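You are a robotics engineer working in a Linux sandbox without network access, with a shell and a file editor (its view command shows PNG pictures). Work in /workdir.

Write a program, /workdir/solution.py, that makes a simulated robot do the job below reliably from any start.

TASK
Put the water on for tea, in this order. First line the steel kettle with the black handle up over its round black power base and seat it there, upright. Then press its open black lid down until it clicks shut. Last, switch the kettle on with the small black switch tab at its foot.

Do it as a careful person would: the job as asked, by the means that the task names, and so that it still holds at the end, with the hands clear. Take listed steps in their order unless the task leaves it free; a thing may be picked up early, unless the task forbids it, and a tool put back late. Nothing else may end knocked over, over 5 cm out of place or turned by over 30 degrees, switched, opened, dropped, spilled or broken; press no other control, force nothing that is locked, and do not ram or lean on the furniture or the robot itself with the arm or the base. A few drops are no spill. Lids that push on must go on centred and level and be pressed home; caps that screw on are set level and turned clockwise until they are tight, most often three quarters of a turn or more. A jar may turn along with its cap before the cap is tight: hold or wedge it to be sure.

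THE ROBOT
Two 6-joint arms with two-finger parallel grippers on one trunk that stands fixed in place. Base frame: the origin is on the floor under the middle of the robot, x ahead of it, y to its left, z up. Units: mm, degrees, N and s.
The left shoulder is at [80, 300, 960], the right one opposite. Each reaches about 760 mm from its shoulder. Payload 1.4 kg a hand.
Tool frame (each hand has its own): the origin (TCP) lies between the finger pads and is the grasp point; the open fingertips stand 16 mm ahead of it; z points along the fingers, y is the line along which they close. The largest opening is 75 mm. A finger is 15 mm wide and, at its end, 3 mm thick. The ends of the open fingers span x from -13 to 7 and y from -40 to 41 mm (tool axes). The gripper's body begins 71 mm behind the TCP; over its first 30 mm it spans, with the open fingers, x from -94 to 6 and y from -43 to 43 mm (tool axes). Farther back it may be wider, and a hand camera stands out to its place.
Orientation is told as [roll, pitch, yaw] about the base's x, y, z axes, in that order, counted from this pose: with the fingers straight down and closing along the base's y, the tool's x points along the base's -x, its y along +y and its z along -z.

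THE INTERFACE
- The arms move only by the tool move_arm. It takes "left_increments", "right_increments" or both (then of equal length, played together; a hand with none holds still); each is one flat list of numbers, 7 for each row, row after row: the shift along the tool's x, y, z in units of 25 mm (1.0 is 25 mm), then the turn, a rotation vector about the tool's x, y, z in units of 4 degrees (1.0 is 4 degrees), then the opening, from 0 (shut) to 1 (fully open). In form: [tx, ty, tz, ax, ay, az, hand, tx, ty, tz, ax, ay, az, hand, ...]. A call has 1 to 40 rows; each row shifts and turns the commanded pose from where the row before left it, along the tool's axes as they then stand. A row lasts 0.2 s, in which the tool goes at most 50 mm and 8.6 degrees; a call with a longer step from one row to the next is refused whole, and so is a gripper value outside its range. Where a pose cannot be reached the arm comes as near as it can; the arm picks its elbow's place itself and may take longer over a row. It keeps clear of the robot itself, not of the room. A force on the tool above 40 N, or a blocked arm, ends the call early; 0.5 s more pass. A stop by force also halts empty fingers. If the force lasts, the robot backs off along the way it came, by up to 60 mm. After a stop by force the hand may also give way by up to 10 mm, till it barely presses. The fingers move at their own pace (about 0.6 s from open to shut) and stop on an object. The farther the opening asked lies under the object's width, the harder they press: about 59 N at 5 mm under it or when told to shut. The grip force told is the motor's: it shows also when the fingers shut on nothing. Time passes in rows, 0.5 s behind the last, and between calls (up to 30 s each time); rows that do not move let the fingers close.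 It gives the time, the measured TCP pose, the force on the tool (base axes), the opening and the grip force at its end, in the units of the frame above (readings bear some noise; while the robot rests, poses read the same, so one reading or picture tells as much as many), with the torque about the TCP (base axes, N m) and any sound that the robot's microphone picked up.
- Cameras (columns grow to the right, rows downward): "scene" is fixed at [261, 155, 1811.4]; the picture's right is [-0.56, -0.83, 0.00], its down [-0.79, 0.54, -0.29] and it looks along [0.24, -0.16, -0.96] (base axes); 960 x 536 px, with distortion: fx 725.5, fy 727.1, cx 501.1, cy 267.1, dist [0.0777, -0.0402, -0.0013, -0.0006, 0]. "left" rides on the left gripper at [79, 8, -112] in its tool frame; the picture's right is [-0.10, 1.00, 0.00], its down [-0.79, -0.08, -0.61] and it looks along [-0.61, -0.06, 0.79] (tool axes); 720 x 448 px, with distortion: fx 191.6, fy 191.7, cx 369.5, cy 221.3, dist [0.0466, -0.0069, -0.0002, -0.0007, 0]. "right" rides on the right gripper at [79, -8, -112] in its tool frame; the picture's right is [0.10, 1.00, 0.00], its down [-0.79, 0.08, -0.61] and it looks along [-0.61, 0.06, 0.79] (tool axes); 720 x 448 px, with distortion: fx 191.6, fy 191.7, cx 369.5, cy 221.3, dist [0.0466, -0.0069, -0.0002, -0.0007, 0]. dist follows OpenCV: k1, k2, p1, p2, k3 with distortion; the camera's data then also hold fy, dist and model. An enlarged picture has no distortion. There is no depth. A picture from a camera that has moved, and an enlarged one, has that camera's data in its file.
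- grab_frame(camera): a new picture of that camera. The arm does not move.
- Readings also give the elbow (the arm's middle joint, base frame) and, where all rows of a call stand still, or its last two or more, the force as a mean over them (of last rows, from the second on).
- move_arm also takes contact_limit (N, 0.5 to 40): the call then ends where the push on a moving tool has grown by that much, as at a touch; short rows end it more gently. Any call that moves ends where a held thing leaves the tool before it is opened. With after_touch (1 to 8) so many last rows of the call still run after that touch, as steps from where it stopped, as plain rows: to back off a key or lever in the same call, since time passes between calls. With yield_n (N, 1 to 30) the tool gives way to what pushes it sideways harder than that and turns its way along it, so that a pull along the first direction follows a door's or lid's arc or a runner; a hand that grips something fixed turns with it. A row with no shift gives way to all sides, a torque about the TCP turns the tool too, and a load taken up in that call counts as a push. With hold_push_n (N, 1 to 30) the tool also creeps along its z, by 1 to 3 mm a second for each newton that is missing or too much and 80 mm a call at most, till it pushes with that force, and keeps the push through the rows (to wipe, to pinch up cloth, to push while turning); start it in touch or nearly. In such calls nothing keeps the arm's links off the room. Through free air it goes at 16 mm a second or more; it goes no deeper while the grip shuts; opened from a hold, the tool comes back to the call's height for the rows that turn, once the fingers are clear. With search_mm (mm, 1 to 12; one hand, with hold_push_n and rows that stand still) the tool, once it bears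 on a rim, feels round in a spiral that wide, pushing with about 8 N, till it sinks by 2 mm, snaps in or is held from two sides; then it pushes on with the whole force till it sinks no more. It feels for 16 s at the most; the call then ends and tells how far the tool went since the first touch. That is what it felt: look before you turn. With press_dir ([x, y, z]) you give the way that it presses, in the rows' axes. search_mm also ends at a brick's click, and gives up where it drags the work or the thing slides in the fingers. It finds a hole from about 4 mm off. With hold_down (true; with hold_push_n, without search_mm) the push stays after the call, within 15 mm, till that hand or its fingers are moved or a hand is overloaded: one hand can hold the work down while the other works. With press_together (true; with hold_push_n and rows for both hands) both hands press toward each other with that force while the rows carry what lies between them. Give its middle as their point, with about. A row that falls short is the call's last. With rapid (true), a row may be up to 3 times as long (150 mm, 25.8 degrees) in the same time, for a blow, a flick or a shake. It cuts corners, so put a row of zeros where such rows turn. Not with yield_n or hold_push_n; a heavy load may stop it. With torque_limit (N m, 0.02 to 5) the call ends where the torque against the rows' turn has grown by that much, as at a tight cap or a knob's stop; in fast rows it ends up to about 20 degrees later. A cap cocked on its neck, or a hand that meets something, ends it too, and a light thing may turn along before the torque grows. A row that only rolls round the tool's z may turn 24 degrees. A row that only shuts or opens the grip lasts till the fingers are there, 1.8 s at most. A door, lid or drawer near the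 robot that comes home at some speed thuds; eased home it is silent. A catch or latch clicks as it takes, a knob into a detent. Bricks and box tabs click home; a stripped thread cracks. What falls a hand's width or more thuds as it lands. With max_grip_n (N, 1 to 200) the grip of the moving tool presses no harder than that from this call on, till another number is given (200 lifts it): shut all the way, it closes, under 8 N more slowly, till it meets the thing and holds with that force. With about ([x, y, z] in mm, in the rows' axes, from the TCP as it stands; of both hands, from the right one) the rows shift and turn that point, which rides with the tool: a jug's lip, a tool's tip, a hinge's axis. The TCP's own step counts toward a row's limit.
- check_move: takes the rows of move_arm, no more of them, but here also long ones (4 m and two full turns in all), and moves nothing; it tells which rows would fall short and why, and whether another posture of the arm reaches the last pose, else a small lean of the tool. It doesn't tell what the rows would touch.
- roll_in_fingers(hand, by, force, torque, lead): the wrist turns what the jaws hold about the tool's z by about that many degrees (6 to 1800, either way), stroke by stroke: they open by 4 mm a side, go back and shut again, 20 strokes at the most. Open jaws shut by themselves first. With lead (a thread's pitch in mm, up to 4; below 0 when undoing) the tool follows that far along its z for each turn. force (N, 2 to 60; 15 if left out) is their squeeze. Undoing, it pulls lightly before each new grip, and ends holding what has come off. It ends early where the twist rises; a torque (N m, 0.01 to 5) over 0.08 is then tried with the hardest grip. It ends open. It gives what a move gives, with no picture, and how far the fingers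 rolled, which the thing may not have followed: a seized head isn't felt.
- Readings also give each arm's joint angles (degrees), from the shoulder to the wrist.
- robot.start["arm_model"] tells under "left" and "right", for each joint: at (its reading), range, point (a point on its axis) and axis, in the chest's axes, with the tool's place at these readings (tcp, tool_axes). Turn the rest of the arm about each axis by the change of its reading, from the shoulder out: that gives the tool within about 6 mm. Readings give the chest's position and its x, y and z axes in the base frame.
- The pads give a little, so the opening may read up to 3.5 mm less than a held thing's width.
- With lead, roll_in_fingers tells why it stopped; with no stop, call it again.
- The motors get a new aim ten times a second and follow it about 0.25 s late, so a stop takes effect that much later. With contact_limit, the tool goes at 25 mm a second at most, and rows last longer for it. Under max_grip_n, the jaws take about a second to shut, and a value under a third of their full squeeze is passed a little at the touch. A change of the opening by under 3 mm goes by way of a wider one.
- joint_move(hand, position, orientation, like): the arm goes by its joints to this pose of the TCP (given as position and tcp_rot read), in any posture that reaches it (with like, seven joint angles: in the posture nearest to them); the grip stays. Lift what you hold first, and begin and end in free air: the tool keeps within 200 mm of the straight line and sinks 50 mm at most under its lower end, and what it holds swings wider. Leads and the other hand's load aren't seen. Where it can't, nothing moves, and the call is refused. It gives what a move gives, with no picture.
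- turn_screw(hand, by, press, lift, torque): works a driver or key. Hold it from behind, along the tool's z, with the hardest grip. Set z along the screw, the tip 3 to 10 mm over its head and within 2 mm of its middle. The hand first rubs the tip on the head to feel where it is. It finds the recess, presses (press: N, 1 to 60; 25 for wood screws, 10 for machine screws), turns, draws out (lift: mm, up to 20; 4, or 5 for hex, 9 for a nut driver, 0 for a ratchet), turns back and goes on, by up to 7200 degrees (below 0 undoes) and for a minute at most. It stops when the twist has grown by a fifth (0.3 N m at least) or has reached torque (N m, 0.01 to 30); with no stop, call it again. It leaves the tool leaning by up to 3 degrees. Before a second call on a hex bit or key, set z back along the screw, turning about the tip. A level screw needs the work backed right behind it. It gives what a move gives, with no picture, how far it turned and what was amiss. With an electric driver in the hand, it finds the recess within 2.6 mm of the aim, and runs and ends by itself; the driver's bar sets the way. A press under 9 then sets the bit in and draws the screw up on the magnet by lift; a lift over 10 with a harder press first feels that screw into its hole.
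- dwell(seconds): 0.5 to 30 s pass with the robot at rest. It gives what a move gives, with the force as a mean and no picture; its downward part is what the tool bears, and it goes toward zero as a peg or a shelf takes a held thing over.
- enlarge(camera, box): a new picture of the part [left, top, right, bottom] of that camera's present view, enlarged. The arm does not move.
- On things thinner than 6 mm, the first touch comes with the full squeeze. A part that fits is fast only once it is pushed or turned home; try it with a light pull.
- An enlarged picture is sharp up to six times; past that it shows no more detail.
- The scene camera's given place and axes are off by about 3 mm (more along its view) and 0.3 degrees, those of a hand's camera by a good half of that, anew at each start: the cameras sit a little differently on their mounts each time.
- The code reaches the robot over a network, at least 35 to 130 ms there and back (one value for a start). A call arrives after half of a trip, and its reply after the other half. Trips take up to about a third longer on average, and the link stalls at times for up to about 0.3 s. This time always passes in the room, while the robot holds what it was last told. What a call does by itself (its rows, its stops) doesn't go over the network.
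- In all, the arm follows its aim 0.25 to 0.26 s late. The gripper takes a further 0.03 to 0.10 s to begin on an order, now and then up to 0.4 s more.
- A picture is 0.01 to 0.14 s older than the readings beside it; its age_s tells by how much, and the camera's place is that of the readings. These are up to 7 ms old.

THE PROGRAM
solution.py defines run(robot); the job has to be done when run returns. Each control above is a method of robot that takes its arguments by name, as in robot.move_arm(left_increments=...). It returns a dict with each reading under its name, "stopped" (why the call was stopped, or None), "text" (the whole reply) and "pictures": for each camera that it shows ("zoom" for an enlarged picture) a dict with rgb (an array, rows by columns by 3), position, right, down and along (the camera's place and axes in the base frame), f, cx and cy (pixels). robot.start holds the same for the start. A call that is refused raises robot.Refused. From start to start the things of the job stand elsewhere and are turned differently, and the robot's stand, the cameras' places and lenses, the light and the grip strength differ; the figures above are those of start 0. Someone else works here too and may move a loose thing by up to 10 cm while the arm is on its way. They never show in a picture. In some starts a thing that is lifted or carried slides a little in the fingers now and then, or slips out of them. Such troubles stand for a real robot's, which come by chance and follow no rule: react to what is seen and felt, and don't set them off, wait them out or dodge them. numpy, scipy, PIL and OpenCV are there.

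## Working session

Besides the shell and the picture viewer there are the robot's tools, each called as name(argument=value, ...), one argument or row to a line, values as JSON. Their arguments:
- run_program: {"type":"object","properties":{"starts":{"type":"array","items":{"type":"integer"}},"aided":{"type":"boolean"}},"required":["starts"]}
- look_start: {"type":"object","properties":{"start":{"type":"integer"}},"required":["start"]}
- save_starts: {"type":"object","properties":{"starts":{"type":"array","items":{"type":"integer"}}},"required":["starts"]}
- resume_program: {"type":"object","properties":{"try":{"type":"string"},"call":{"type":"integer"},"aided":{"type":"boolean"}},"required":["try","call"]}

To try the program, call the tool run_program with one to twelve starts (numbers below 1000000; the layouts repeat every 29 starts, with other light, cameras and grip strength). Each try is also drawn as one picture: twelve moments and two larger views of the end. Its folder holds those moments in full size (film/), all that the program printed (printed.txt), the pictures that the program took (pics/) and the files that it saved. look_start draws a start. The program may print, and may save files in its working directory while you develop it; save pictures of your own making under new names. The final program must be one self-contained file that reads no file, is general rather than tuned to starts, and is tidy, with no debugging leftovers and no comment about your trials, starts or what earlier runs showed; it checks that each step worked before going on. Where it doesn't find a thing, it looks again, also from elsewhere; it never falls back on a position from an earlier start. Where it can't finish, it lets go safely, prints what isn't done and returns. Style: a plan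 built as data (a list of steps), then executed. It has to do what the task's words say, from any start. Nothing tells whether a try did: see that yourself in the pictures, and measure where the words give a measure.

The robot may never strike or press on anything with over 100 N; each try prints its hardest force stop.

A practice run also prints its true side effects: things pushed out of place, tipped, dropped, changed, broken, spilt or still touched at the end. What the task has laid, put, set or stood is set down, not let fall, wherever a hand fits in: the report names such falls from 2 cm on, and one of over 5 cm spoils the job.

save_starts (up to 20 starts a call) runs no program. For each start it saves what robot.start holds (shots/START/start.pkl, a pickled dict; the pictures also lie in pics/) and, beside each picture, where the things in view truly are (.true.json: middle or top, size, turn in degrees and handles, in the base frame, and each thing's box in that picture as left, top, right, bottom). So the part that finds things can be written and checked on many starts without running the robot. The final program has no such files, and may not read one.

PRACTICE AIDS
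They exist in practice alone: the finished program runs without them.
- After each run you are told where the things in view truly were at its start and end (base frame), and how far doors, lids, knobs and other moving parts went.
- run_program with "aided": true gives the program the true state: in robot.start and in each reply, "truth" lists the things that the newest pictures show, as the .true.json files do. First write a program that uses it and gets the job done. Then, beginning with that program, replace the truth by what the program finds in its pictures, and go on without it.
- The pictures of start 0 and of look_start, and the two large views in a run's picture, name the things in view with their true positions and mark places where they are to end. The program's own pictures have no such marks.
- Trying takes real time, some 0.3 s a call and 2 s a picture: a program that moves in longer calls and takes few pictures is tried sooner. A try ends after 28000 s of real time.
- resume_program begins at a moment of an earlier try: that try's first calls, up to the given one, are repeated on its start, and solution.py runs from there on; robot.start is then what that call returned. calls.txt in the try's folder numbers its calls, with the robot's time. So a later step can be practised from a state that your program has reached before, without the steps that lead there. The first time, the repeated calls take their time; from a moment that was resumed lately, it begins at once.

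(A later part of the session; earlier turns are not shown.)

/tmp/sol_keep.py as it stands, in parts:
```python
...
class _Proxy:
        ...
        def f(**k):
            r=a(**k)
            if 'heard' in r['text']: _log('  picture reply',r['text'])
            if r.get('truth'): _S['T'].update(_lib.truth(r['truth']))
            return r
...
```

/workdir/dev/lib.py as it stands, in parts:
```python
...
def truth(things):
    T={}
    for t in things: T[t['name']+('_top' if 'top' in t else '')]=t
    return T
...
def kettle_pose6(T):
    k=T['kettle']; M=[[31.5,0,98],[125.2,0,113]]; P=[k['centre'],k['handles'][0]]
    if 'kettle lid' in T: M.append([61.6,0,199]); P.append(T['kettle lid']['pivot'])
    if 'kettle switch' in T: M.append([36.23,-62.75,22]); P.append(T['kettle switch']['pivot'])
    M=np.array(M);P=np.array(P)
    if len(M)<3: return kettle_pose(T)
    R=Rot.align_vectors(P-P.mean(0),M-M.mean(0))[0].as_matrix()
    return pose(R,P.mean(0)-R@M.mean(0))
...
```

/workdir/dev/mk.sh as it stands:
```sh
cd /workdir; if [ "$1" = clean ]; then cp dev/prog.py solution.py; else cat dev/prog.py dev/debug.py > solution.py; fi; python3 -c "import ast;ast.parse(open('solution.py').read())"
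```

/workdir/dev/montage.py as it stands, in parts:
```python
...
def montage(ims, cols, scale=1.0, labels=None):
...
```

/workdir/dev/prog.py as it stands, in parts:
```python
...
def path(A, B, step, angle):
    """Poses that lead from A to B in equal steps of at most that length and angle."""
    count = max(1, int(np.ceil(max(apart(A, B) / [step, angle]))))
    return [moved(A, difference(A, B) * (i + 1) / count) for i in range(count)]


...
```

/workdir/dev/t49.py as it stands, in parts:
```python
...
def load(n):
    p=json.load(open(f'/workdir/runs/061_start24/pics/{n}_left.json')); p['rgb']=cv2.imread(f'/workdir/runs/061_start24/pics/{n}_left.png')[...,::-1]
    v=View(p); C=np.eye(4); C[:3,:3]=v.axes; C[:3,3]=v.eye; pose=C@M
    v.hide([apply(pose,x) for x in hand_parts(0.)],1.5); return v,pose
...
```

```bash
cd /workdir; sed -n 860,1256p dev/prog.py
```

```text
        """Brings the hand to a pose in the kettle's frame, by sight."""
        self.close_by = True
        for _ in range(5):
            self.arm.go_exactly(self.near @ target, speed)
            self.look_close(turn_doubt=1)
            if (apart(self.arm.pose, self.near @ target) < [tolerance, tolerance]).all():
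                return
        if (apart(self.arm.pose, self.near @ target) > [2 * tolerance, 2 * tolerance]).any():
            raise Trouble('the hand does not get to its place')

    def press(self, target, forces):
        """Pushes the fingertips down at a pose in the kettle's frame, ever harder till it clicks or holds."""
        clicks = self.arm.clicks
        with suppress(Stopped):
            for force in forces:
                self.arm.load = (force * Z, FINGERTIP)
                self.arm.go(self.near @ target, GENTLE if force == 0 else SLOW, touching=True)
                if self.arm.clicks > clicks:
                    break
        self.arm.load = Arm.UNLOADED
        self.arm.go(self.near @ shift(35 * Z) @ target, SLOW)

    def back_off(self):
        if self.close_by:
            self.arm.go(self.arm.pose @ shift(-STAND_OFF * Z), FAST)
        self.close_by = False

    # -- seating the kettle

    def over_base(self, height):
        """The kettle at a height over its base, turned so that handle and tab are easy to reach."""
        yaw = heading(self.base[:3, 3] - self.arm.linkage.points[0]) + HANDLE_FROM_ARM
        return self.base @ upright(height * Z, yaw - heading(self.base[:3, 0]))

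    def grasp_leeway(self, grasp, start, end):
        """The room that the joints have while they take the kettle from one pose to another."""
        load, start, end = self.weight(grasp), start @ grasp, end @ grasp
        return min(*(self.arm.leeway(pose @ shift(-STAND_OFF * Z)) + 4 for pose in (start, end)),
                   *(self.arm.leeway(pose, load) for pose in [start] + path(start, end, 130, 40)))

    def make_handy(self):
        """Where no firm grasp reaches all the way to the base, first turns the kettle on the spot."""
        seat = self.over_base(SEAT_HEIGHT)
        angle = self.choose(TURNS, lambda option: max(
            self.grasp_leeway(grasp, self.kettle @ turn(option * Z), seat) for grasp in CARRYING_GRASPS), 5)
        if angle:
            turned = self.kettle @ turn(angle * Z)
            self.approach(TURNING_GRASPS, turned)
            self.take_handle()
            self.lift_kettle()
            self.put_down(upright(self.free_place[:3, 3], heading(turned[:3, 0])))
            self.survey()

    def approach(self, grasps, goal):
        """Picks a grasp that reaches the goal, and comes down behind the handle if that has stayed put."""
        planned_for = self.kettle
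        self.grasp = self.choose(grasps, lambda option: self.grasp_leeway(option, planned_for, goal))
        joints = self.swing_over(self.kettle @ self.grasp @ shift(-STAND_OFF * Z), 100)
        self.survey()
        if (apart(planned_for, self.kettle) > [12, 6]).any():
            raise Trouble('the kettle has been moved')
        self.arm.sweep(joints)

    def approach_handle(self):
        self.approach(CARRYING_GRASPS, self.over_base(SEAT_HEIGHT))

    def take_handle(self):
        self.arm.set_opening(GRASP_OPENING)
        self.near = self.kettle
        self.look_close(35)
        for distance, tolerance, speed in ((55, 5, FAST), (20, 3.5, SLOW), (0, 2.2, GENTLE)):
            self.close_in(self.grasp @ shift(-distance * Z), tolerance, speed)
        self.arm.set_opening(0.)
        if not 1.6 * HANDLE_RADIUS < self.arm.gap < 3 * HANDLE_RADIUS:
            raise Trouble('the fingers have not got the handle')
        self.look_close()
        seen = self.spot_kettle(self.scene_view(), 1)
        self.kettle, self.grip = self.kettle if seen is None else seen, inverse(self.near) @ self.arm.pose
        if self.stands_free():
            self.kettle = self.free_place = self.standing(0.)
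        self.read_level = self.arm.pose[2, 3] - (self.kettle @ self.grip)[2, 3]

    @staticmethod
    def weight(grip, share=1.):
        return -share * KETTLE_WEIGHT * Z, apply(inverse(grip), KETTLE_MIDDLE)

    def bear(self, share):
        self.arm.load = self.weight(self.grip, share)

    def shift_kettle(self, goal, touching=False):
        """One short move of the held kettle, with its pose kept up by the arm's readings."""
        if self.arm.gap < HANDLE_RADIUS:
            raise Trouble('the kettle has slipped out of the fingers')
        before, hand = self.arm.pose, self.kettle @ self.grip
        try:
            self.arm.go(moved(before, difference(hand, goal @ self.grip)), touching=touching)
        finally:
            self.kettle = moved(hand, difference(before, self.arm.pose)) @ inverse(self.grip)

    def watch(self):
        """Finds the held kettle in the fingers and in the room; gives both cameras' views."""
        self.near = self.arm.pose @ inverse(self.grip)
        hand_view = self.look_close()
        grip = inverse(self.near) @ self.arm.pose
        self.kettle, self.grip = self.kettle @ self.grip @ inverse(grip), grip
        scene_view = self.look_over()
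        # A picture from above tells height poorly; a loaded hand is never much higher than it reads.
        excess = (self.kettle @ self.grip)[2, 3] - (self.arm.pose[2, 3] - self.read_level) - 4
        if excess > 0:
            sight = self.kettle[:3, 3] - scene_view.eye
            self.kettle = shift(excess * sight / -sight[2]) @ self.kettle
        return hand_view, scene_view

    def lift_kettle(self):
        place = self.kettle
        for share, height in ((.4, 0), (.8, 0), (1., 22)):
            self.bear(share)
            self.shift_kettle(shift(height * Z) @ place, touching=True)

    def carry_kettle(self):
        """Carries the kettle over and brings it down in stages, as long as it is seen to be lined up."""
        tries_when_low = misses = 0
        for _ in range(60):
            views = self.watch()
            if (apart(self.grip, self.grasp) > [18, 13]).any():
                raise Trouble('the kettle has slid in the fingers')
            if self.lid_fell_early():
                raise Trouble('the lid has fallen shut')
            sees_base = self.sees_base(*views)
            gap, seat = self.gap_to_base(), inverse(self.over_base(SEAT_HEIGHT)) @ self.kettle
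            misses = misses + 1 if gap < 25 and not sees_base else 0
            if misses > 4:
                raise Trouble('the base is not under the kettle')
            low = seat[2, 3] < 14
            tries_when_low += low
            if sees_base and low and gap < 2 + .4 * tries_when_low and tilt(seat) < 2.5:
                return
            if gap < 8 and misses < 2:
                self.shift_kettle(self.over_base(SEAT_HEIGHT + 9 if sees_base else CARRY_HEIGHT))
                continue
            clear = gap < 16 or righted(self.kettle)[2, 3] > self.counter + BASE_HEIGHT + 5
            step = path(self.kettle, self.over_base(CARRY_HEIGHT), 36, 12)[0] if clear else self.kettle
            if gap > 36 or not clear:
                step = upright([*step[:2, 3], self.counter + CARRY_HEIGHT], heading(step[:3, 0]))
            self.shift_kettle(step)
        raise Trouble('the kettle does not get over its base')

    def lower_kettle(self):
        self.set_down(self.over_base(SEAT_HEIGHT))

    def hand_over(self, pose):
        """Lets what is under the kettle take its weight, bit by bit."""
        (force, point), bias = self.arm.load, self.arm.bias
        for share in (.7, .35, 0.):
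            self.arm.load, self.arm.bias = (share * force, point), share * bias
            self.shift_kettle(shift(-2 * Z) @ pose, touching=True)

    def set_down(self, place):
        for pose in path(self.kettle, shift(-3 * Z) @ place, 8, 4):
            self.shift_kettle(pose, touching=pose[2, 3] < place[2, 3] + 5)
        self.hand_over(place)
        self.release()

    def stand_up(self):
        """Lands a tilted kettle on its edge and tips it upright, in a grip light enough for it to pivot."""
        landed = shift((self.counter - righted(self.kettle)[2, 3]) * Z) @ self.kettle
        self.shift_kettle(landed, touching=True)
        self.hand_over(landed)
        self.arm.set_opening(0., squeeze=12)
        self.arm.load = (-.45 * KETTLE_WEIGHT * Z, np.zeros(3))
        self.look_over()
        place, edge = righted(self.kettle), shift(lowest_edge(self.kettle))
        hand, start = self.kettle @ self.grip, self.arm.pose
        for pose in path(self.kettle @ edge, place @ edge, 8, 4):
            travel = shift((pose @ inverse(edge) @ self.grip)[:3, 3] - hand[:3, 3])
            self.arm.go(travel @ start, touching=True)
        self.kettle, self.grip = place, inverse(place) @ travel @ hand
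        self.hand_over(place)
        self.release()

    def follow(self):
        """Keeps track of the held kettle, from above alone if the hand's camera has lost it."""
        try:
            self.watch()
        except Trouble:
            hand = self.kettle @ self.grip
            self.look_over()
            self.grip = inverse(self.kettle) @ hand
        self.bear(1.)

    def put_down(self, place):
        """Takes the kettle to a place on the counter and leaves it standing there.

        One that has swung far in the fingers goes as it hangs. If it does not get to the place,
        it comes down where it is.
        """
        firm = True
        for _ in range(20):
            self.follow()
            firm &= apart(self.grip, self.grasp)[1] < 13 and self.arm.leeway(place @ self.grip, self.arm.load) > 0
            now = self.kettle if firm else righted(self.kettle)
            goal = place if firm else shift(place[:3, 3] - now[:3, 3]) @ now
            if np.linalg.norm(goal[:2, 3] - now[:2, 3]) < (10 if firm else 20) and apart(now, goal)[1] < 5:
                break
            height = 14 + BASE_HEIGHT * (np.linalg.norm(now[:2, 3] - self.base[:2, 3]) < 2 * BASE_RADIUS)
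            lacking = self.counter + height - righted(self.kettle)[2, 3]
            step = shift(lacking * Z) @ now if lacking > 10 else path(now, shift(height * Z) @ goal, 36, 12)[0]
            self.shift_kettle(step @ inverse(now) @ self.kettle)
        if firm:
            self.set_down(self.standing(0.))
        else:
            self.stand_up()
        self.leave_handle()

    def release(self):
        self.arm.relax()
        self.arm.set_opening(GRASP_OPENING)
        self.near, self.grip = self.arm.pose @ inverse(self.grip), None

    def leave_handle(self):
        self.look_close()
        for distance, speed in ((35, SLOW), (STAND_OFF, FAST)):
            self.arm.go(self.near @ self.grasp @ shift(-distance * Z), speed)
        self.close_by = False

    def is_seated(self):
        """A kettle that stands level and near the middle of the base is down in its recess."""
        if self.near is None or self.gap_to_base() > 25:
            return False
        views = self.look_close(20), self.look_over()
        if tilt(self.kettle) > 1.6:
            return False
        self.kettle = self.standing(SEAT_HEIGHT)
        return self.sees_base(*views) and self.gap_to_base() < 7.5

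    # -- lid and switch

    def lid_fell_early(self):
        """A jolt can make the lid fall shut before its turn; a click tells of that, or a picture."""
        if self.arm.clicks:
            self.arm.clicks, self.lid = 0, 0.
        return self.lid == 0 and len(self.lid_lifts) > 0

    def keep_lid_open(self):
        while self.lid_fell_early() and self.stands_free():
            self.lift_lid(self.lid_lifts.pop(0))
            self.survey()

    def lift_lid(self, angle):
        """Takes the lid up by its knob. Close to that, the camera sees too little of the kettle to tell its turn."""
        self.near = self.kettle
        fingers = self.choose(KNOB_FINGERS, lambda option: min(
            self.arm.leeway(self.near @ pose) for pose in (*way_to_knob(option), knob_pinch(option, LID_OPEN))), 8)
        overview, close, pinch = way_to_knob(fingers)
        self.arm.set_opening(KNOB_OPENING)
        self.swing(self.near @ overview, 40)
        self.look_close(35)
        self.arm.go_exactly(self.near @ close, FAST)
        self.close_by = True
        self.look_close(turn_doubt=.3)
        self.arm.go_exactly(self.near @ pinch, SLOW)
        self.arm.set_opening(0., squeeze=7)
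        for lid in np.linspace(0, angle, 7)[1:]:
            self.arm.go(self.near @ knob_pinch(fingers, lid), SLOW, touching=True)
        self.lid = LID_OPEN
        self.arm.set_opening(KNOB_OPENING)
        self.back_off()

    def shut_lid(self):
        knob = apply(lid_frame(0.), KNOB)
        behind = apply(lid_frame(LID_OPEN), KNOB) + 40 * X
        fingers = self.choose(LID_FINGERS, lambda option: min(
            self.arm.leeway(self.near @ fingertip(place, option)) for place in (behind, knob - 20 * X)))
        self.arm.set_opening(0.)
        self.swing(self.near @ fingertip(behind + 40 * X + 15 * Z, fingers), 25)
        self.look_close(30)
        self.close_in(fingertip(behind, fingers), 4, SLOW)
        clicks = self.arm.clicks
        for lid in (55, 35, 18):
            self.arm.go(self.near @ fingertip(apply(lid_frame(lid), KNOB) - 6 * X + 6 * Z, fingers), SLOW)
        self.press(fingertip(knob - 8 * X - 4 * Z, fingers), (0, 3) if self.arm.clicks > clicks else (0, 3, 6, 9))
        self.arm.go(self.near @ fingertip(behind + 20 * Z, fingers), FAST)
        self.close_by = False

    def lid_is_shut(self):
        self.look_close(30)
        return self.lid == 0

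    def find_tab(self):
        """From the tab's side the handle tells nothing of how the kettle is turned, so several turns are tried."""
        poses = [self.near @ turn(angle * Z) for angle in range(-12, 13, 3)]
        found = self.find_kettle(self.hand_view(), poses, lattice([5, 5, 5], 5), 4, np.repeat([20, 2], 3), len(poses))
        if not found.shows(24, .7):
            raise Trouble('the hand does not see the switch')
        self.near = found.pose

    def press_tab(self):
        fingers = self.choose(TAB_FINGERS, lambda option: self.arm.leeway(self.near @ TAB @ fingertip(-12 * Z, option)))
        self.swing(self.near @ TAB @ fingertip([55, 0, 95], fingers), 30)
        self.look_close(35)
        self.close_in(TAB @ fingertip([10, 0, 35], fingers), 5, FAST)
        self.find_tab()
        self.close_in(TAB @ fingertip([3, 0, 12], fingers), 3, SLOW)
        self.press(TAB @ fingertip([3, 0, -11], fingers), (0, 2, 4, 7))

    def lamp_is_lit(self):
        """The tab has a blue lamp that shines while the kettle heats."""
        view = self.look_close()
        patch = view.pixels(apply(self.near @ TAB, lattice([12, 12, 0], 1) - [5, 0, 6]))
        red, _, blue = view.sample(view.rgb, patch[None])[0].T
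        return np.sum((blue > red + 25) & (blue > 1.6 * red)) > 12

    def clear_away(self):
        self.back_off()
        self.arm.drive(self.arm.joints + [0, -15, 0, 0, 0, 0])

    def hand_is_clear(self):
        return self.clearance(self.arm.joints) > 40

    # -- after trouble

    def refuge(self):
        """Where the kettle would stand if lowered as it hangs, but kept off the base and near the way it came."""
        self.follow()
        below = righted(self.kettle)
        way = upright(self.free_place[:3, 3], heading(self.base[:3, 3] - self.free_place[:3, 3]))
        room = apart(self.free_place, self.base)[0] - BASE_RADIUS - BODY_RADII[0] - 30
        spot = np.clip(apply(inverse(way), below[:3, 3]), [0, -35, 0], [max(room, 0), 35, 0])
        return upright(apply(way, spot), heading(below[:3, 0]))

    def let_go(self):
        """Sets down what the hand still holds, and takes the hand away from the kettle."""
        for _ in range(2):
            if self.grip is not None and self.arm.gap > HANDLE_RADIUS:
                with suppress(Trouble):
                    self.put_down(self.refuge())
        if self.grip is not None:
            self.release()
        self.arm.relax()
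        if self.arm.gap > HANDLE_RADIUS:
            self.arm.set_opening(GRASP_OPENING)
        self.back_off()

    def recover(self):
        self.let_go()
        self.survey()
        self.near = self.kettle

    def give_up(self):
        for move in (self.let_go, self.clear_away):
            with suppress(Trouble, self.robot.Refused):
                move()


# ---------------------------------------------------------------------------- the plan

Step = namedtuple('Step', 'aim moves check attempts')

PLAN = [
    Step('seat the kettle on its base',
         [Job.make_room, Job.survey, Job.gauge_counter, Job.make_handy, Job.keep_lid_open, Job.approach_handle,
          Job.take_handle, Job.lift_kettle, Job.carry_kettle, Job.lower_kettle, Job.leave_handle],
         Job.is_seated, 10),
    Step('press the lid shut', [Job.shut_lid], Job.lid_is_shut, 4),
    Step('switch the kettle on', [Job.press_tab], Job.lamp_is_lit, 5),
    Step('take the hand clear', [Job.clear_away], Job.hand_is_clear, 2),
]


def carry_out(job, step):
    """Makes the step's moves, anew if need be, till its check shows that it is done."""
    setbacks = Trouble, job.robot.Refused
    for _ in range(step.attempts):
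        try:
            for move in step.moves:
                move(job)
        except setbacks as setback:
            print(f'While trying to {step.aim}: {setback}.')
            with suppress(*setbacks):
                job.recover()
        if job.grip is not None:
            return False
        with suppress(*setbacks):
            if step.check(job):
                return True
            job.back_off()
    return False


def run(robot):
    job = Job(robot)
    for number, step in enumerate(PLAN):
        if not carry_out(job, step):
            job.give_up()
            print('Not done: ' + '; '.join(left.aim for left in PLAN[number:]) + '.')
            return
    print('The kettle is on its base, shut and switched on.')
```

```bash
cd /workdir; cat dev/montage.py | head -30; python3 - <<'E'
import sys,glob,cv2
sys.path.insert(0,'dev')
from montage import montage
fs=[f for f in sorted(glob.glob('runs/068_start82/pics/*_zoom.png')) if 160<=int(f.split('/')[-1][:3])<=210]
fs+= ['runs/068_start82/pics/%s.png'%n for n in ('229_left','233_scene')]
ims=[cv2.resize(cv2.imread(f),(400,330)) for f in fs]
m=montage(ims,4,1.,[f.split('/')[-1] for f in fs])
cv2.imwrite('view/m82.png',m)
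print(len(fs))
E
sed -n 160,235p runs/068_start82/calls.txt | cut -c1-170
```

```text
import sys, cv2, numpy as np
def montage(ims, cols, scale=1.0, labels=None):
    ims=[cv2.resize(i,None,fx=scale,fy=scale,interpolation=cv2.INTER_AREA if scale<1 else cv2.INTER_CUBIC) for i in ims]
    h=max(i.shape[0] for i in ims); w=max(i.shape[1] for i in ims)
    rows=(len(ims)+cols-1)//cols
    out=np.zeros((rows*h,cols*w,3),np.uint8)
    for k,i in enumerate(ims):
        r,c=divmod(k,cols); out[r*h:r*h+i.shape[0],c*w:c*w+i.shape[1]]=i
        if labels: cv2.putText(out,str(labels[k]),(c*w+5,r*h+22),0,0.7,(0,255,255),2)
    return out
14
160 211.9 s joint_move
161 212.2 s grab_frame
162 212.6 s enlarge
163 213.8 s joint_move
164 213.9 s grab_frame
165 219.0 s enlarge
166 220.3 s joint_move
167 220.3 s grab_frame
168 225.7 s enlarge
169 226.9 s joint_move
170 227.1 s grab_frame
171 231.9 s enlarge
172 233.0 s joint_move
173 233.1 s grab_frame
174 237.7 s enlarge
175 239.0 s joint_move
176 239.8 s joint_move
177 240.6 s joint_move
178 241.4 s joint_move
179 242.9 s move_arm
180 243.3 s enlarge
181 244.5 s joint_move
182 245.3 s joint_move
183 246.1 s joint_move
184 246.9 s joint_move
185 247.7 s joint_move
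186 248.5 s joint_move
187 249.3 s joint_move
188 250.1 s joint_move
189 250.9 s joint_move
190 251.7 s joint_move
191 252.6 s joint_move
192 253.3 s joint_move
193 254.1 s joint_move
194 254.9 s joint_move
195 255.8 s joint_move
196 256.6 s joint_move
197 257.4 s joint_move
198 258.1 s joint_move
199 259.1 s move_arm
200 260.8 s move_arm
201 260.9 s grab_frame
202 267.5 s move_arm
203 269.1 s move_arm
204 270.6 s move_arm
205 270.6 s grab_frame
206 292.4 s joint_move
207 293.4 s joint_move
208 294.4 s joint_move
209 295.3 s joint_move
210 296.3 s joint_move
211 297.3 s joint_move
212 297.4 s grab_frame
213 314.9 s joint_move
214 315.9 s joint_move
215 316.7 s joint_move
216 316.8 s grab_frame
217 333.0 s joint_move
218 333.9 s joint_move
219 334.7 s joint_move
220 334.8 s grab_frame
221 359.5 s joint_move
222 360.3 s joint_move
223 360.3 s grab_frame
224 361.8 s joint_move
225 361.8 s grab_frame
226 381.5 s joint_move
227 382.3 s joint_move
228 382.3 s grab_frame
229 405.6 s joint_move
230 406.7 s joint_move
231 407.5 s joint_move
232 407.5 s grab_frame
233 430.9 s joint_move
234 431.8 s joint_move
235 432.6 s joint_move
```

View /workdir/view/m82.png

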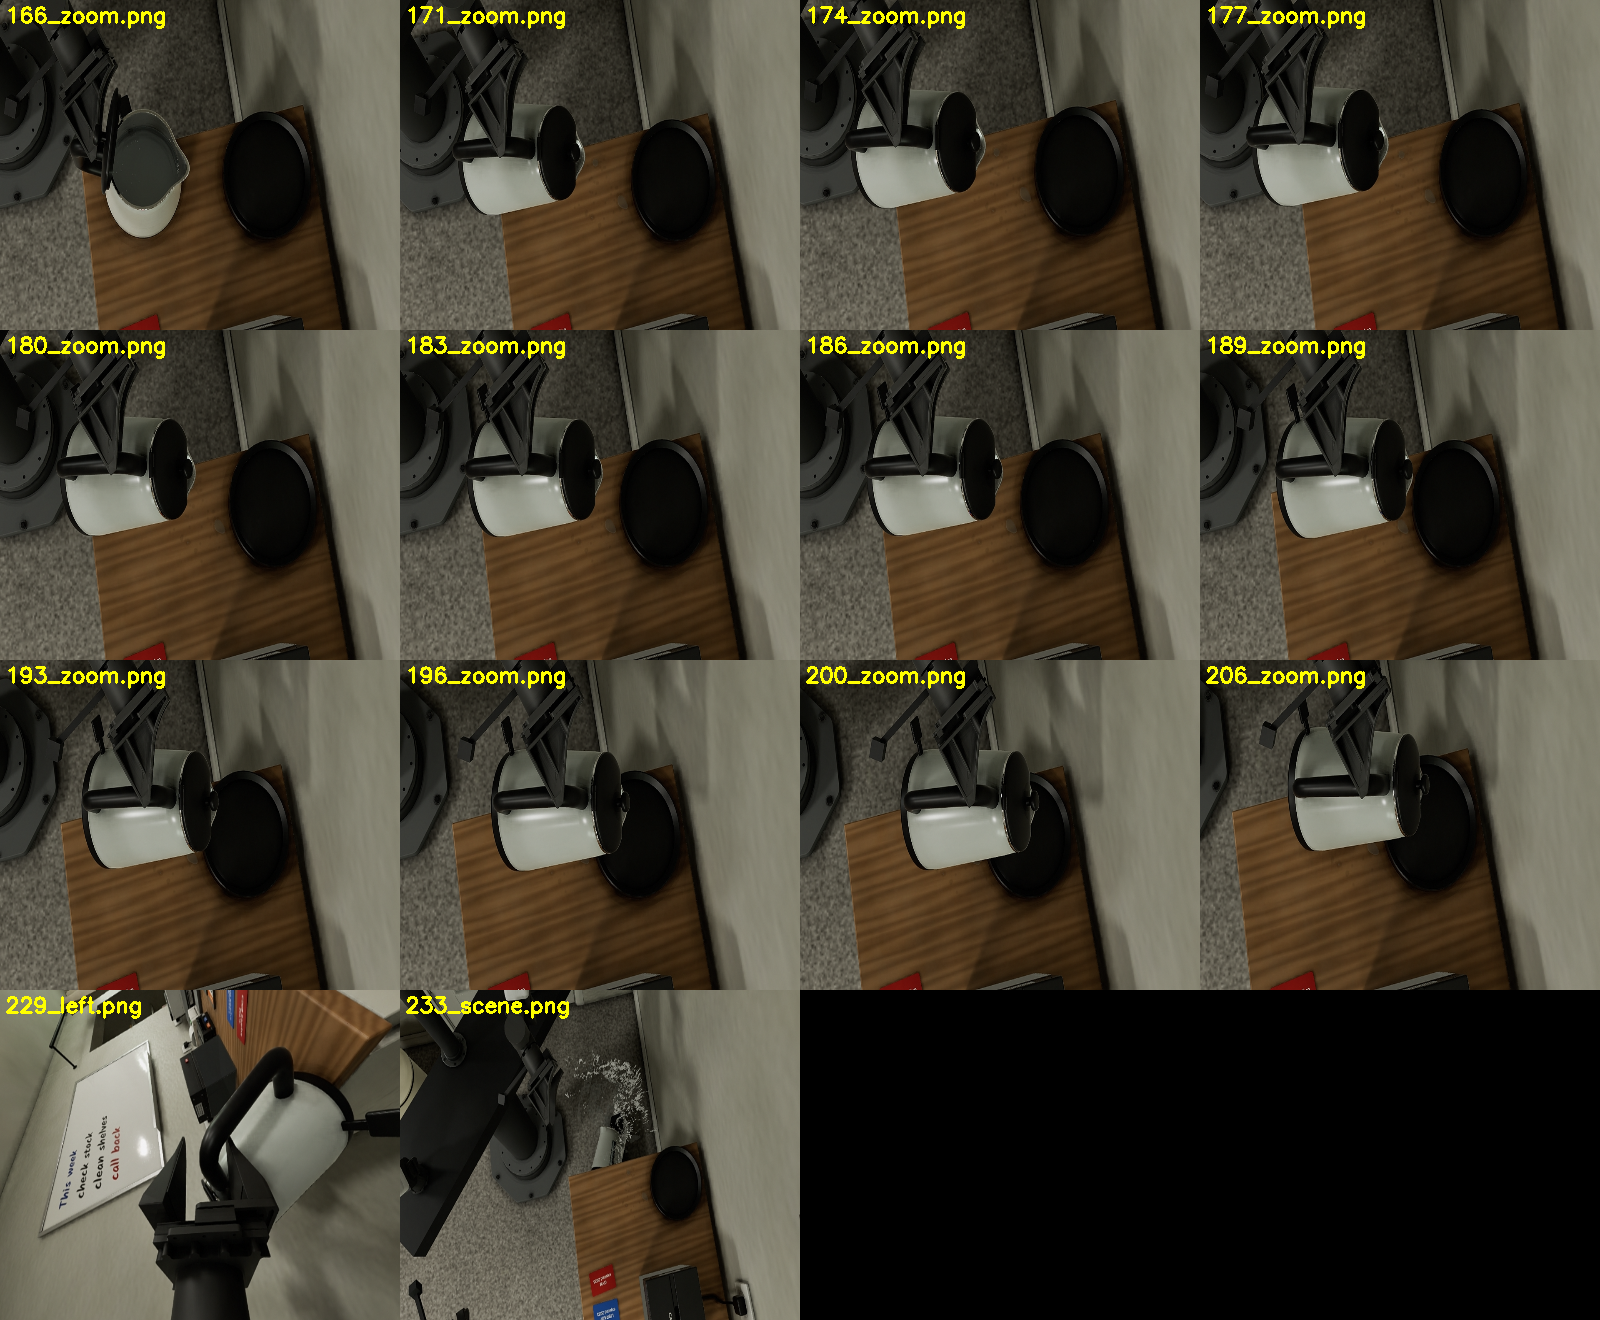

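```bash
cd /workdir; sh dev/mk.sh; cat dev/debug.py; cat dev/exp3.py; cat dev/lg.py; python3 -c "
import pickle;L=pickle.load(open('dev/layouts.pkl','rb'))
for k in sorted(L): print(k,L[k])"
```

```text
# ======== development hooks
import pickle, sys, time, copy
sys.path.insert(0,'/workdir/dev')
import lib as _lib
np.set_printoptions(precision=1,suppress=True,linewidth=200)
_LOG=open('log.txt','w'); _S=dict(r=None,T={},views=[],calls=0)
def _log(*a): print(f"[{_S['r']['time_s']:.0f}s]" if _S['r'] else '',*a,file=_LOG,flush=True)
_read=Arm.read
def _r(self,reply):
    _S['r']=reply
    if reply.get('truth'): _S['T'].update(_lib.truth(reply['truth']))
    e=_lib.extra(reply)
    if e and reply is not self.robot.start and any('heard' in l or 'stop' in l for l in e): _log('  reply',e)
    return _read(self,reply)
Arm.read=_r
_fk=Job.find_kettle
def _f(j,*a):
    lid=j.lid; f=_fk(j,*a); _S.setdefault('fits',[]).append(f"K{f.count}/{f.share:.2f}"+('' if lid==j.lid else f' LID={j.lid:.0f}')); return f
Job.find_kettle=_f
_search=View.search
def _s(self,outline,*a):
    f=_search(self,outline,*a)
    if outline is base_outline: _S.setdefault('fits',[]).append(f"B{f.count}/{f.share:.2f}")
    return f
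View.search=_s
_fit=View.fit
def _ft(self,outline,*a):
    f=_fit(self,outline,*a)
    if outline is base_outline and len(a)==4: _S.setdefault('fits',[]).append(f"b{f.count}/{f.share:.2f}")
    return f
View.fit=_ft
_init=View.__init__
def _i(self,p):
    self.pic=p; _init(self,p)
View.__init__=_i
def _state(j):
    s=' '.join(_S.pop('fits',[])); T=_S['T']
    if 'kettle' in T and j.kettle is not None:
        K=_lib.kettle_pose6(T); b=np.array(T['kettle base']['centre'])
        s+=f" | true h {K[2,3]-760:.0f} tilt {tilt(K):.1f} off {K[:2,3]-b[:2]} lid {T['kettle lid']['now']:.0f}"
    if j.kettle is not None and j.base is not None:
        s+=f" | est h {j.kettle[2,3]-j.base[2,3]:.0f} tilt {tilt(j.kettle):.1f}/{tilt(j.base):.1f} off {j.kettle[:2,3]-j.base[:2,3]}"
    if j.near is not None:
        H=inverse(j.near)@j.arm.pose; s+=f" | hand {H[:3,3]}"
        if j.grip is not None: s+=f" slid {difference(j.grasp,j.grip)[3:]} gap {j.arm.gap} F {_S['r'][j.arm.hand+'_gripper_force']} bias {j.arm.bias}"
    return s
def _wrap(name):
    if not hasattr(Job,name): return None
    f=getattr(Job,name)
    def w(j,*a,**k):
        try: r=f(j,*a,**k)
        except Trouble as t: _log(name,'TROUBLE',t,_state(j)); raise
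        caller=sys._getframe(1).f_code.co_name
        if (name,caller) in (('watch','carry_kettle'),('sees_base','is_seated')): return r
        _log({'sees_base':'watch'}.get(name,name),r if isinstance(r,(bool,np.bool_)) else '',_state(j), *(('grasp',[i for i,g in enumerate(TURNING_GRASPS) if g is j.grasp],'q',j.arm.joints.round()) if name=='approach' else ())); return r
    setattr(Job,name,w); return w
_W={n:_wrap(n) for n in ('survey','approach','close_in','take_handle','lift_kettle','watch','sees_base','carry_kettle','put_down','set_down','leave_handle','is_seated','shut_lid','lid_is_shut','press','press_tab','lamp_is_lit','let_go','lift_lid')}
PLAN=[Step(s.aim,[_W.get(m.__name__,m) for m in s.moves],_W.get(s.check.__name__,s.check),s.attempts) for s in PLAN]

class _Proxy:
    def __init__(s,r): s._r=r
    def __getattr__(s,n):
        a=getattr(s._r,n)
        if n not in ('grab_frame','enlarge'): return a
        def f(**k):
            r=a(**k)
            if 'heard' in r['text']: _log('  picture reply',r['text'])
            if r.get('truth'): _S['T'].update(_lib.truth(r['truth']))
            return r
        return f
_run=run
def run(robot):
    t=time.time(); c=time.process_time()
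    try: _run(_Proxy(robot))
    finally:
        _log('real',round(time.time()-t),'cpu',round(time.process_time()-c))
        for r in _LK: r['pic']=dict(r['pic'],rgb=cv2.imencode('.jpg',np.asarray(r['pic']['rgb'],np.uint8),[1,98])[1]); r['free']=cv2.imencode('.png',r['free'])[1]
        pickle.dump(_LK,open('looks.pkl','wb'))
_JL=open('joints.txt','w')
def _jw(name):
    f=getattr(Arm,name)
    def w(a,command,x):
        if name=='send_line' and sys._getframe(1).f_code.co_name=='send_joints': _log('REFUSED',a.joints,a.load[0])
        before=a.joints.copy(); aim=a.linkage.solve(command,a.joints)[0]
        try: f(a,command,x)
        finally: print(name[5],_S['r']['time_s'],round(a.load[0][2],1),*np.r_[before,aim,a.joints,a.sag(a.joints,a.load),a.bias].round(3),file=_JL,flush=True)
    setattr(Arm,name,w)
_jw('send_line'); _jw('send_joints')

_LK=[]
def _vw(name):
    f=getattr(Job,name)
    def w(j,*a):
        v=f(j,*a)
        _LK.append(dict(kind=name,by=sys._getframe(1).f_code.co_name,t=_S['r']['time_s'],pic=v.pic,free=v.free.copy(),T=dict(_S['T']),pose=j.arm.pose,gap=j.arm.gap,
            state={k:x for k,x in vars(j).items() if k not in ('robot','arm','idle_arm')}))
        return v
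    setattr(Job,name,w)
_vw('hand_view'); _vw('scene_view')

# experiment: loosen the grip once during the carry, to practise the recovery
_X=dict(n=0,weak=False,at=None)
_sk=Job.shift_kettle
def _k(j,goal,touching=False):
    if _X['at'] is None:
        g=np.random.default_rng(int(abs(j.robot.start['left_position'][0]*1000+j.robot.start['right_position'][1]*770)))
        _X['at']=g.integers(4,12); _X['F']=float(g.choice([1,3,5.7])); _log('will loosen at',_X['at'],_X['F'])
    if _X['weak']:
        _X['weak']=False; j.arm.send_rows([np.zeros(6)],max_grip_n=200); _log('grip back',j.arm.gap)
    if sys._getframe(1).f_code.co_name in ('carry_kettle','set_down'):
        _X['n']+=1
        if _X['n']==_X['at']:
            _X['weak']=True
            with suppress(Stopped): j.arm.send_rows([np.zeros(6)],max_grip_n=_X['F'])
            _log('LOOSENED',j.arm.gap,_state(j))
    return _sk(j,goal,touching)
Job.shift_kettle=_k
import sys,glob,re
# lg.py run [from to] : compact log
t0=float(sys.argv[2]) if len(sys.argv)>2 else 0; t1=float(sys.argv[3]) if len(sys.argv)>3 else 1e9
for f in sorted(glob.glob(f'/workdir/runs/{sys.argv[1]}*/log.txt')):
    if re.search(r'start\d+$',sys.argv[1]) and not f.split('/')[-2]==sys.argv[1]: continue
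    print('==',f.split('/')[-2])
    for l in open(f):
        m=re.match(r'\[(\d+)s\]',l)
        if m and not t0<=int(m.group(1))<=t1: continue
        l=re.sub(r' +',' ',l.strip()).replace('[ ','[').replace(' ]',']')
        l=re.sub(r' bias .*','',l); l=l.replace(' lid 82','').replace(' tilt ',' t').replace('true h ','T h').replace('est h ','E h').replace(' off ',' ').replace('/0.','/.')
        if l.split()[1]=='watch':
            l=re.sub(r' \| hand .*? slid',' s',l).replace('watch ','w').replace('True','+').replace('False','-')
            l=re.sub(r' gap 2[4-6]\.\d','',l)
        elif l.split()[1] in('close_in','look_at_lid','lid_is_shut','press','press_tab','shut_lid','lamp_is_lit','leave_handle'): l=re.sub(r'\| E .*?\| hand','| hand',l)
        print(l)
0 (array([550.42565895, -14.18906689]), np.float64(225.68869954068848), array([634.21145272, 184.13257352]))
1 (array([521.12937998, -68.94290024]), np.float64(224.9186614265739), array([720.70592687, 112.66494129]))
2 (array([550.5652987 , -57.04781172]), np.float64(183.4464247555877), array([713.27044106, 136.37349115]))
3 (array([578.70214555,  98.9790023 ]), np.float64(210.66544972821646), array([736.03133016, 274.47052042]))
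4 (array([517.03859529, -33.56845843]), np.float64(192.89502295244705), array([707.2624113 , 138.39340834]))
5 (array([607.61134377,  36.46609034]), np.float64(222.32688158444518), array([717.83744676, 215.51339568]))
6 (array([527.25318546, -39.67432566]), np.float64(224.90019496422332), array([721.674128 , 108.5508234]))
7 (array([ 535.44482832, -113.17725531]), np.float64(141.03029450256435), array([700.72553009,  49.94412141]))
8 (array([585.91367512, -58.75790834]), np.float64(224.97730059543795), array([730.39641576, 157.14674621]))
9 (array([560.96322281,  33.11612654]), np.float64(228.66731855853976), array([681.63717097, 247.86932828]))
10 (array([576.18346205, -21.87286878]), np.float64(178.20894064037006), array([751.72025555, 157.82794478]))
11 (array([509.09719628, -67.2337122 ]), np.float64(224.65148392581554), array([623.59241464, 131.5937554 ]))
12 (array([528.44621848,  63.6887095 ]), np.float64(213.0294870533895), array([720.46159386, 223.85080613]))
13 (array([572.82926114, -43.9308971 ]), np.float64(224.8901388196048), array([687.01020725, 154.0002366 ]))
14 (array([537.9938081 , -82.90167755]), np.float64(225.04028789327657), array([678.63011319, 135.85530033]))
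15 (array([549.26394628,   0.87067706]), np.float64(131.0661442889485), array([692.94219366, 239.70039836]))
16 (array([563.80891827, -43.50452605]), np.float64(200.7021399402805), array([714.46880321, 177.69624959]))
17 (array([565.41953074, -43.01939011]), np.float64(225.06524134836496), array([688.04278165, 211.61294471]))
18 (array([539.45165842, -82.25526947]), np.float64(130.02403536813546), array([701.47755282, 133.43420276]))
19 (array([508.53113988, -61.94013003]), np.float64(149.42319824872115), array([656.94176934, 151.96677064]))
20 (array([544.99590288, -54.30803055]), np.float64(157.0), array([660., 190.]))
21 (array([538.88173867,  66.65920371]), np.float64(226.0), array([754., 129.]))
22 (array([597.0776141, -41.590938 ]), np.float64(228.0), array([735., 151.]))
23 (array([534.06670551, -10.69929926]), np.float64(207.0), array([705., 146.]))
24 (array([624.56575558,  16.47535319]), np.float64(195.4890181252211), array([769.30169819, 189.10204103]))
25 (array([512.27386361, -59.72613639]), np.float64(225.0), array([631., 143.]))
26 (array([ 622.58890869, -137.04352833]), np.float64(132.28286366458505), array([741.77913573,  81.37382361]))
27 (array([549.82233874, -78.60666353]), np.float64(218.0), array([657., 151.]))
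28 (array([501.69265704,  -2.08595821]), np.float64(167.0), array([665., 195.]))
```

run_program(
  starts=[82],
  aided=true,
)

```text
start 82: the program ran to its end; ended at 134 s after 148 calls; force stops 0; side effects: none; picture: runs/069_start82/film.png
truly, at the start (base frame, mm): kettle middle [595.0, 11.0, 858.0], turned -164.0 degrees; kettle base top [769.0, 191.0, 777.0], turned 42.0 degrees; kettle lid middle [574.0, 5.0, 1016.0], turned to 81.8 degrees (shut 0.0, open 82.0); kettle switch middle [545.0, 97.0, 782.0], turned to 0.0 degrees (shut 0.0, open 14.0); gym card middle [683.0, -146.0, 761.0], turned -130.0 degrees; library card middle [736.0, -199.0, 761.0], turned -135.0 degrees; kettle base middle [769.0, 191.0, 771.0], turned 132.0 degrees
truly, at the end (base frame, mm): kettle middle [740.0, 171.0, 874.0], turned -144.0 degrees; kettle lid middle [763.0, 187.0, 975.0], turned to -0.0 degrees (shut 0.0, open 82.0); kettle switch middle [665.0, 235.0, 789.0], turned to 14.0 degrees (shut 0.0, open 14.0); kettle base middle [768.0, 190.0, 771.0], turned 132.0 degrees
truly, parts that move: kettle lid turns from 0 (shut) to 82 (open) degrees: 81.8 at the start, -0 to 81.9 on the way, -0 at the end; kettle switch turns from 0 (shut) to 14 (open) degrees: 0 at the start, 0 to 14 on the way, 14 at the end; card shredder power button slides from 0 (shut) to 2 (open) mm: -0 at the start, -0 to -0 on the way, -0 at the end
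The kettle is on its base, shut and switched on.
```

resume_program(
  try="068_start82",
  call=0,
  aided=true,
)

```text
refused: call: 1 to 454 in that try
```

```bash
cd /workdir; sed -n 1,60p runs/068_start82/calls.txt | tr '\n' ';'; echo; sed -n 1,60p runs/069_start82/calls.txt | tr '\n' ';'; echo; sed -n 60,160p runs/068_start82/calls.txt | tr '\n' ';'; ls runs/068_start82 runs/068_start82/film
```

```text
1 1.1 s joint_move;2 1.2 s grab_frame;3 16.4 s enlarge;4 16.9 s grab_frame;5 21.9 s joint_move;6 22.9 s joint_move;7 23.8 s joint_move;8 24.8 s joint_move;9 25.7 s joint_move;10 26.6 s joint_move;11 26.7 s grab_frame;12 32.9 s joint_move;13 33.8 s joint_move;14 35.6 s move_arm;15 35.6 s grab_frame;16 37.0 s move_arm;17 37.1 s grab_frame;18 38.5 s move_arm;19 38.6 s grab_frame;20 40.2 s move_arm;21 41.0 s move_arm;22 41.8 s move_arm;23 41.8 s grab_frame;24 44.0 s move_arm;25 44.1 s grab_frame;26 44.4 s grab_frame;27 49.2 s joint_move;28 50.1 s joint_move;29 50.9 s joint_move;30 51.0 s grab_frame;31 51.4 s enlarge;32 52.9 s joint_move;33 52.9 s grab_frame;34 57.8 s grab_frame;35 61.9 s enlarge;36 64.6 s grab_frame;37 65.0 s enlarge;38 66.1 s joint_move;39 66.2 s grab_frame;40 66.5 s enlarge;41 67.6 s joint_move;42 67.7 s grab_frame;43 68.0 s enlarge;44 71.6 s joint_move;45 71.6 s grab_frame;46 72.0 s enlarge;47 73.1 s joint_move;48 73.2 s grab_frame;49 73.5 s enlarge;50 74.5 s joint_move;51 74.6 s grab_frame;52 74.9 s enlarge;53 76.2 s joint_move;54 76.2 s grab_frame;55 76.5 s enlarge;56 77.7 s joint_move;57 77.7 s grab_frame;58 78.0 s enlarge;59 79.1 s joint_move;60 79.2 s grab_frame;
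1 1.1 s joint_move;2 1.2 s grab_frame;3 17.2 s enlarge;4 17.5 s grab_frame;5 21.8 s joint_move;6 22.7 s joint_move;7 23.6 s joint_move;8 24.6 s joint_move;9 25.5 s joint_move;10 26.5 s joint_move;11 26.5 s grab_frame;12 30.7 s joint_move;13 31.6 s joint_move;14 33.4 s move_arm;15 33.5 s grab_frame;16 34.9 s move_arm;17 35.0 s grab_frame;18 36.3 s move_arm;19 37.1 s move_arm;20 37.2 s grab_frame;21 38.9 s move_arm;22 39.8 s move_arm;23 39.8 s grab_frame;24 41.8 s move_arm;25 41.8 s grab_frame;26 42.1 s grab_frame;27 45.9 s joint_move;28 46.7 s joint_move;29 47.5 s joint_move;30 47.6 s grab_frame;31 47.9 s enlarge;32 51.2 s joint_move;33 51.4 s grab_frame;34 51.8 s enlarge;35 52.9 s joint_move;36 53.0 s grab_frame;37 53.3 s enlarge;38 54.3 s joint_move;39 54.5 s grab_frame;40 54.8 s enlarge;41 55.8 s joint_move;42 55.9 s grab_frame;43 56.2 s enlarge;44 57.2 s joint_move;45 57.2 s grab_frame;46 57.6 s enlarge;47 58.6 s joint_move;48 58.7 s grab_frame;49 59.1 s enlarge;50 60.1 s joint_move;51 60.2 s grab_frame;52 60.6 s enlarge;53 61.7 s joint_move;54 61.7 s grab_frame;55 62.0 s enlarge;56 63.1 s joint_move;57 63.2 s grab_frame;58 63.5 s enlarge;59 64.7 s joint_move;60 64.7 s grab_frame;
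60 79.2 s grab_frame;61 83.4 s enlarge;62 84.5 s joint_move;63 85.3 s joint_move;64 86.1 s joint_move;65 86.9 s joint_move;66 88.4 s move_arm;67 88.6 s enlarge;68 89.7 s joint_move;69 90.5 s joint_move;70 91.3 s joint_move;71 92.2 s joint_move;72 93.0 s joint_move;73 93.8 s joint_move;74 94.6 s joint_move;75 95.4 s joint_move;76 96.3 s joint_move;77 97.6 s joint_move;78 98.9 s joint_move;79 100.2 s joint_move;80 101.5 s joint_move;81 102.8 s joint_move;82 103.6 s joint_move;83 104.4 s joint_move;84 105.2 s move_arm;85 106.9 s move_arm;86 107.0 s grab_frame;87 109.7 s move_arm;88 110.7 s move_arm;89 111.4 s move_arm;90 113.0 s move_arm;91 113.0 s grab_frame;92 114.2 s joint_move;93 114.2 s grab_frame;94 116.5 s move_arm;95 117.5 s joint_move;96 118.4 s joint_move;97 119.4 s joint_move;98 120.3 s joint_move;99 121.2 s joint_move;100 122.2 s joint_move;101 122.3 s grab_frame;102 124.6 s move_arm;103 125.4 s move_arm;104 126.2 s move_arm;105 126.2 s grab_frame;106 134.6 s move_arm;107 135.4 s move_arm;108 136.1 s move_arm;109 139.1 s move_arm;110 140.7 s move_arm;111 142.2 s move_arm;112 143.8 s move_arm;113 145.4 s move_arm;114 147.0 s move_arm;115 148.5 s move_arm;116 150.3 s move_arm;117 151.7 s move_arm;118 151.7 s grab_frame;119 157.7 s joint_move;120 158.6 s joint_move;121 159.6 s joint_move;122 160.5 s joint_move;123 161.4 s joint_move;124 162.3 s joint_move;125 163.3 s joint_move;126 163.3 s grab_frame;127 168.4 s joint_move;128 170.2 s move_arm;129 170.2 s grab_frame;130 171.9 s move_arm;131 172.6 s move_arm;132 172.7 s grab_frame;133 174.3 s move_arm;134 174.4 s grab_frame;135 176.1 s move_arm;136 176.1 s grab_frame;137 178.2 s move_arm;138 178.2 s grab_frame;139 178.6 s grab_frame;140 184.5 s joint_move;141 185.3 s joint_move;142 186.1 s joint_move;143 186.2 s grab_frame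;144 186.7 s enlarge;145 191.7 s joint_move;146 191.8 s grab_frame;147 196.8 s grab_frame;148 201.5 s enlarge;149 205.2 s grab_frame;150 205.7 s enlarge;151 206.8 s joint_move;152 206.9 s grab_frame;153 207.4 s enlarge;154 208.5 s joint_move;155 208.5 s grab_frame;156 209.1 s enlarge;157 210.3 s joint_move;158 210.3 s grab_frame;159 210.7 s enlarge;160 211.9 s joint_move;runs/068_start82:
calls.txt
film
film.png
pics
printed.txt
solution.py

runs/068_start82/film:
00_0s.png
01_135s.png
02_297s.png
03_567s.png
04_864s.png
05_1088s.png
06_1179s.png
07_1322s.png
08_1487s.png
09_1604s.png
10_1655s.png
11_1730s.png
```

```bash
cd /workdir; cat > solution.py <<'E'
import sys; sys.path.insert(0,'/workdir/dev')
import lib, numpy as np
np.set_printoptions(precision=1,suppress=True)
def run(robot):
    r=robot.grab_frame(camera='scene')
    T=lib.truth(r['truth']); K=lib.kettle_pose6(T)
    print('K',K[:3,3],'tilt',np.degrees(np.arccos(K[2,2])),'yaw',np.degrees(np.arctan2(K[1,0],K[0,0])),'z',K[:3,2].round(2)*100)
    s=robot.start
    print({k:s.get(k) for k in ('left_position','left_tcp_rot','left_finger_gap','left_gripper_force','left_force')})
E
grep -n "def kettle_pose6" -A22 dev/lib.py
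```

```text
89:def kettle_pose6(T):
90-    k=T['kettle']; M=[[31.5,0,98],[125.2,0,113]]; P=[k['centre'],k['handles'][0]]
91-    if 'kettle lid' in T: M.append([61.6,0,199]); P.append(T['kettle lid']['pivot'])
92-    if 'kettle switch' in T: M.append([36.23,-62.75,22]); P.append(T['kettle switch']['pivot'])
93-    M=np.array(M);P=np.array(P)
94-    if len(M)<3: return kettle_pose(T)
95-    R=Rot.align_vectors(P-P.mean(0),M-M.mean(0))[0].as_matrix()
96-    return pose(R,P.mean(0)-R@M.mean(0))
97-def kdesc(K):
98-    e=Rot.from_matrix(K[:3,:3]).as_euler('xyz',degrees=True)
99-    return f'foot {K[:3,3]} rpy {e}'
100-class CArm(Arm):
101-    "tracks the commanded pose"
102-    def __init__(s,robot,h):
103-        super().__init__(robot,h); s.C=s.T.copy(); s.kin=Kin(robot.start,h); s.log=[]
104-    def cmd(s,B,step=30,turn=6,n=None,**kw):
105-        r=s.send(s.rows(s.C,B,step,turn,n),**kw); s.C=B.copy(); s.log.append((s.C.copy(),{k:v for k,v in r.items() if k!='pictures'})); return r
106-    @property
107-    def q(s): return np.array(s.r[s.h+'_joint angles'])[s.kin.k]
108-    def brief(s,tag=''):
109-        r=s.r;h=s.h; qc,e=s.kin.ik(s.C,s.q); qm,_=s.kin.ik(s.T,s.q)
110-        print(tag,'t',r['time_s'],'dp',s.T[:3,3]-s.C[:3,3],'dq',qm-qc,'F',np.array(r.get(h+'_mean force',r[h+'_force'])),'M',r[h+'_ft_torque'],'gap',r[h+'_finger_gap'],r['stopped'] or '')
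111-KP=np.array([80,80,80,12,10,10.])
```

resume_program(
  try="068_start82",
  call=137,
  aided=true,
)

```text
start 82: the program ran to its end; ended at 178 s after 1 calls; force stops 0; side effects: kettle is still touched; picture: runs/070_start82/film.png
truly, at the start (base frame, mm): kettle middle [595.0, 11.0, 858.0], turned -164.0 degrees; kettle base top [769.0, 191.0, 777.0], turned 42.0 degrees; kettle lid middle [574.0, 5.0, 1016.0], turned to 81.8 degrees (shut 0.0, open 82.0); kettle switch middle [545.0, 97.0, 782.0], turned to 0.0 degrees (shut 0.0, open 14.0); gym card middle [683.0, -146.0, 761.0], turned -130.0 degrees; library card middle [736.0, -199.0, 761.0], turned -135.0 degrees; kettle base middle [769.0, 191.0, 771.0], turned 132.0 degrees
truly, at the end (base frame, mm): kettle middle [535.0, 23.0, 858.0], turned -152.0 degrees; kettle base top [769.0, 191.0, 777.0], turned 42.0 degrees; kettle lid middle [516.0, 13.0, 1016.0], turned to 81.9 degrees (shut 0.0, open 82.0); kettle switch middle [468.0, 97.0, 782.0], turned to 0.0 degrees (shut 0.0, open 14.0); gym card middle [683.0, -146.0, 761.0], turned -130.0 degrees; library card middle [736.0, -199.0, 761.0], turned -135.0 degrees; kettle base middle [769.0, 191.0, 771.0], turned 132.0 degrees; card shredder middle [905.0, -85.0, 860.0], turned -45.0 degrees; card shredder power button middle [893.0, -182.0, 930.0], slid to -0.0 (shut 0.0, open 2.0)
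truly, parts that move: kettle lid turns from 0 (shut) to 82 (open) degrees: 81.8 at the start, -0 to 82 on the way, 81.9 at the end; kettle switch turns from 0 (shut) to 14 (open) degrees: 0 at the start, 0 to 0 on the way, 0 at the end; card shredder power button slides from 0 (shut) to 2 (open) mm: -0 at the start, -0 to -0 on the way, -0 at the end
K [563.3  37.7 760. ] tilt 0.08082109521677809 yaw -151.94967329917722 z [ -0.   0. 100.]
{'left_position': [480.9, -0.4, 945.4], 'left_tcp_rot': [-79.9, -7.7, 67.2], 'left_finger_gap': 24.7, 'left_gripper_force': 52.6, 'left_force': [-3.3, 0.8, 2.3]}
```

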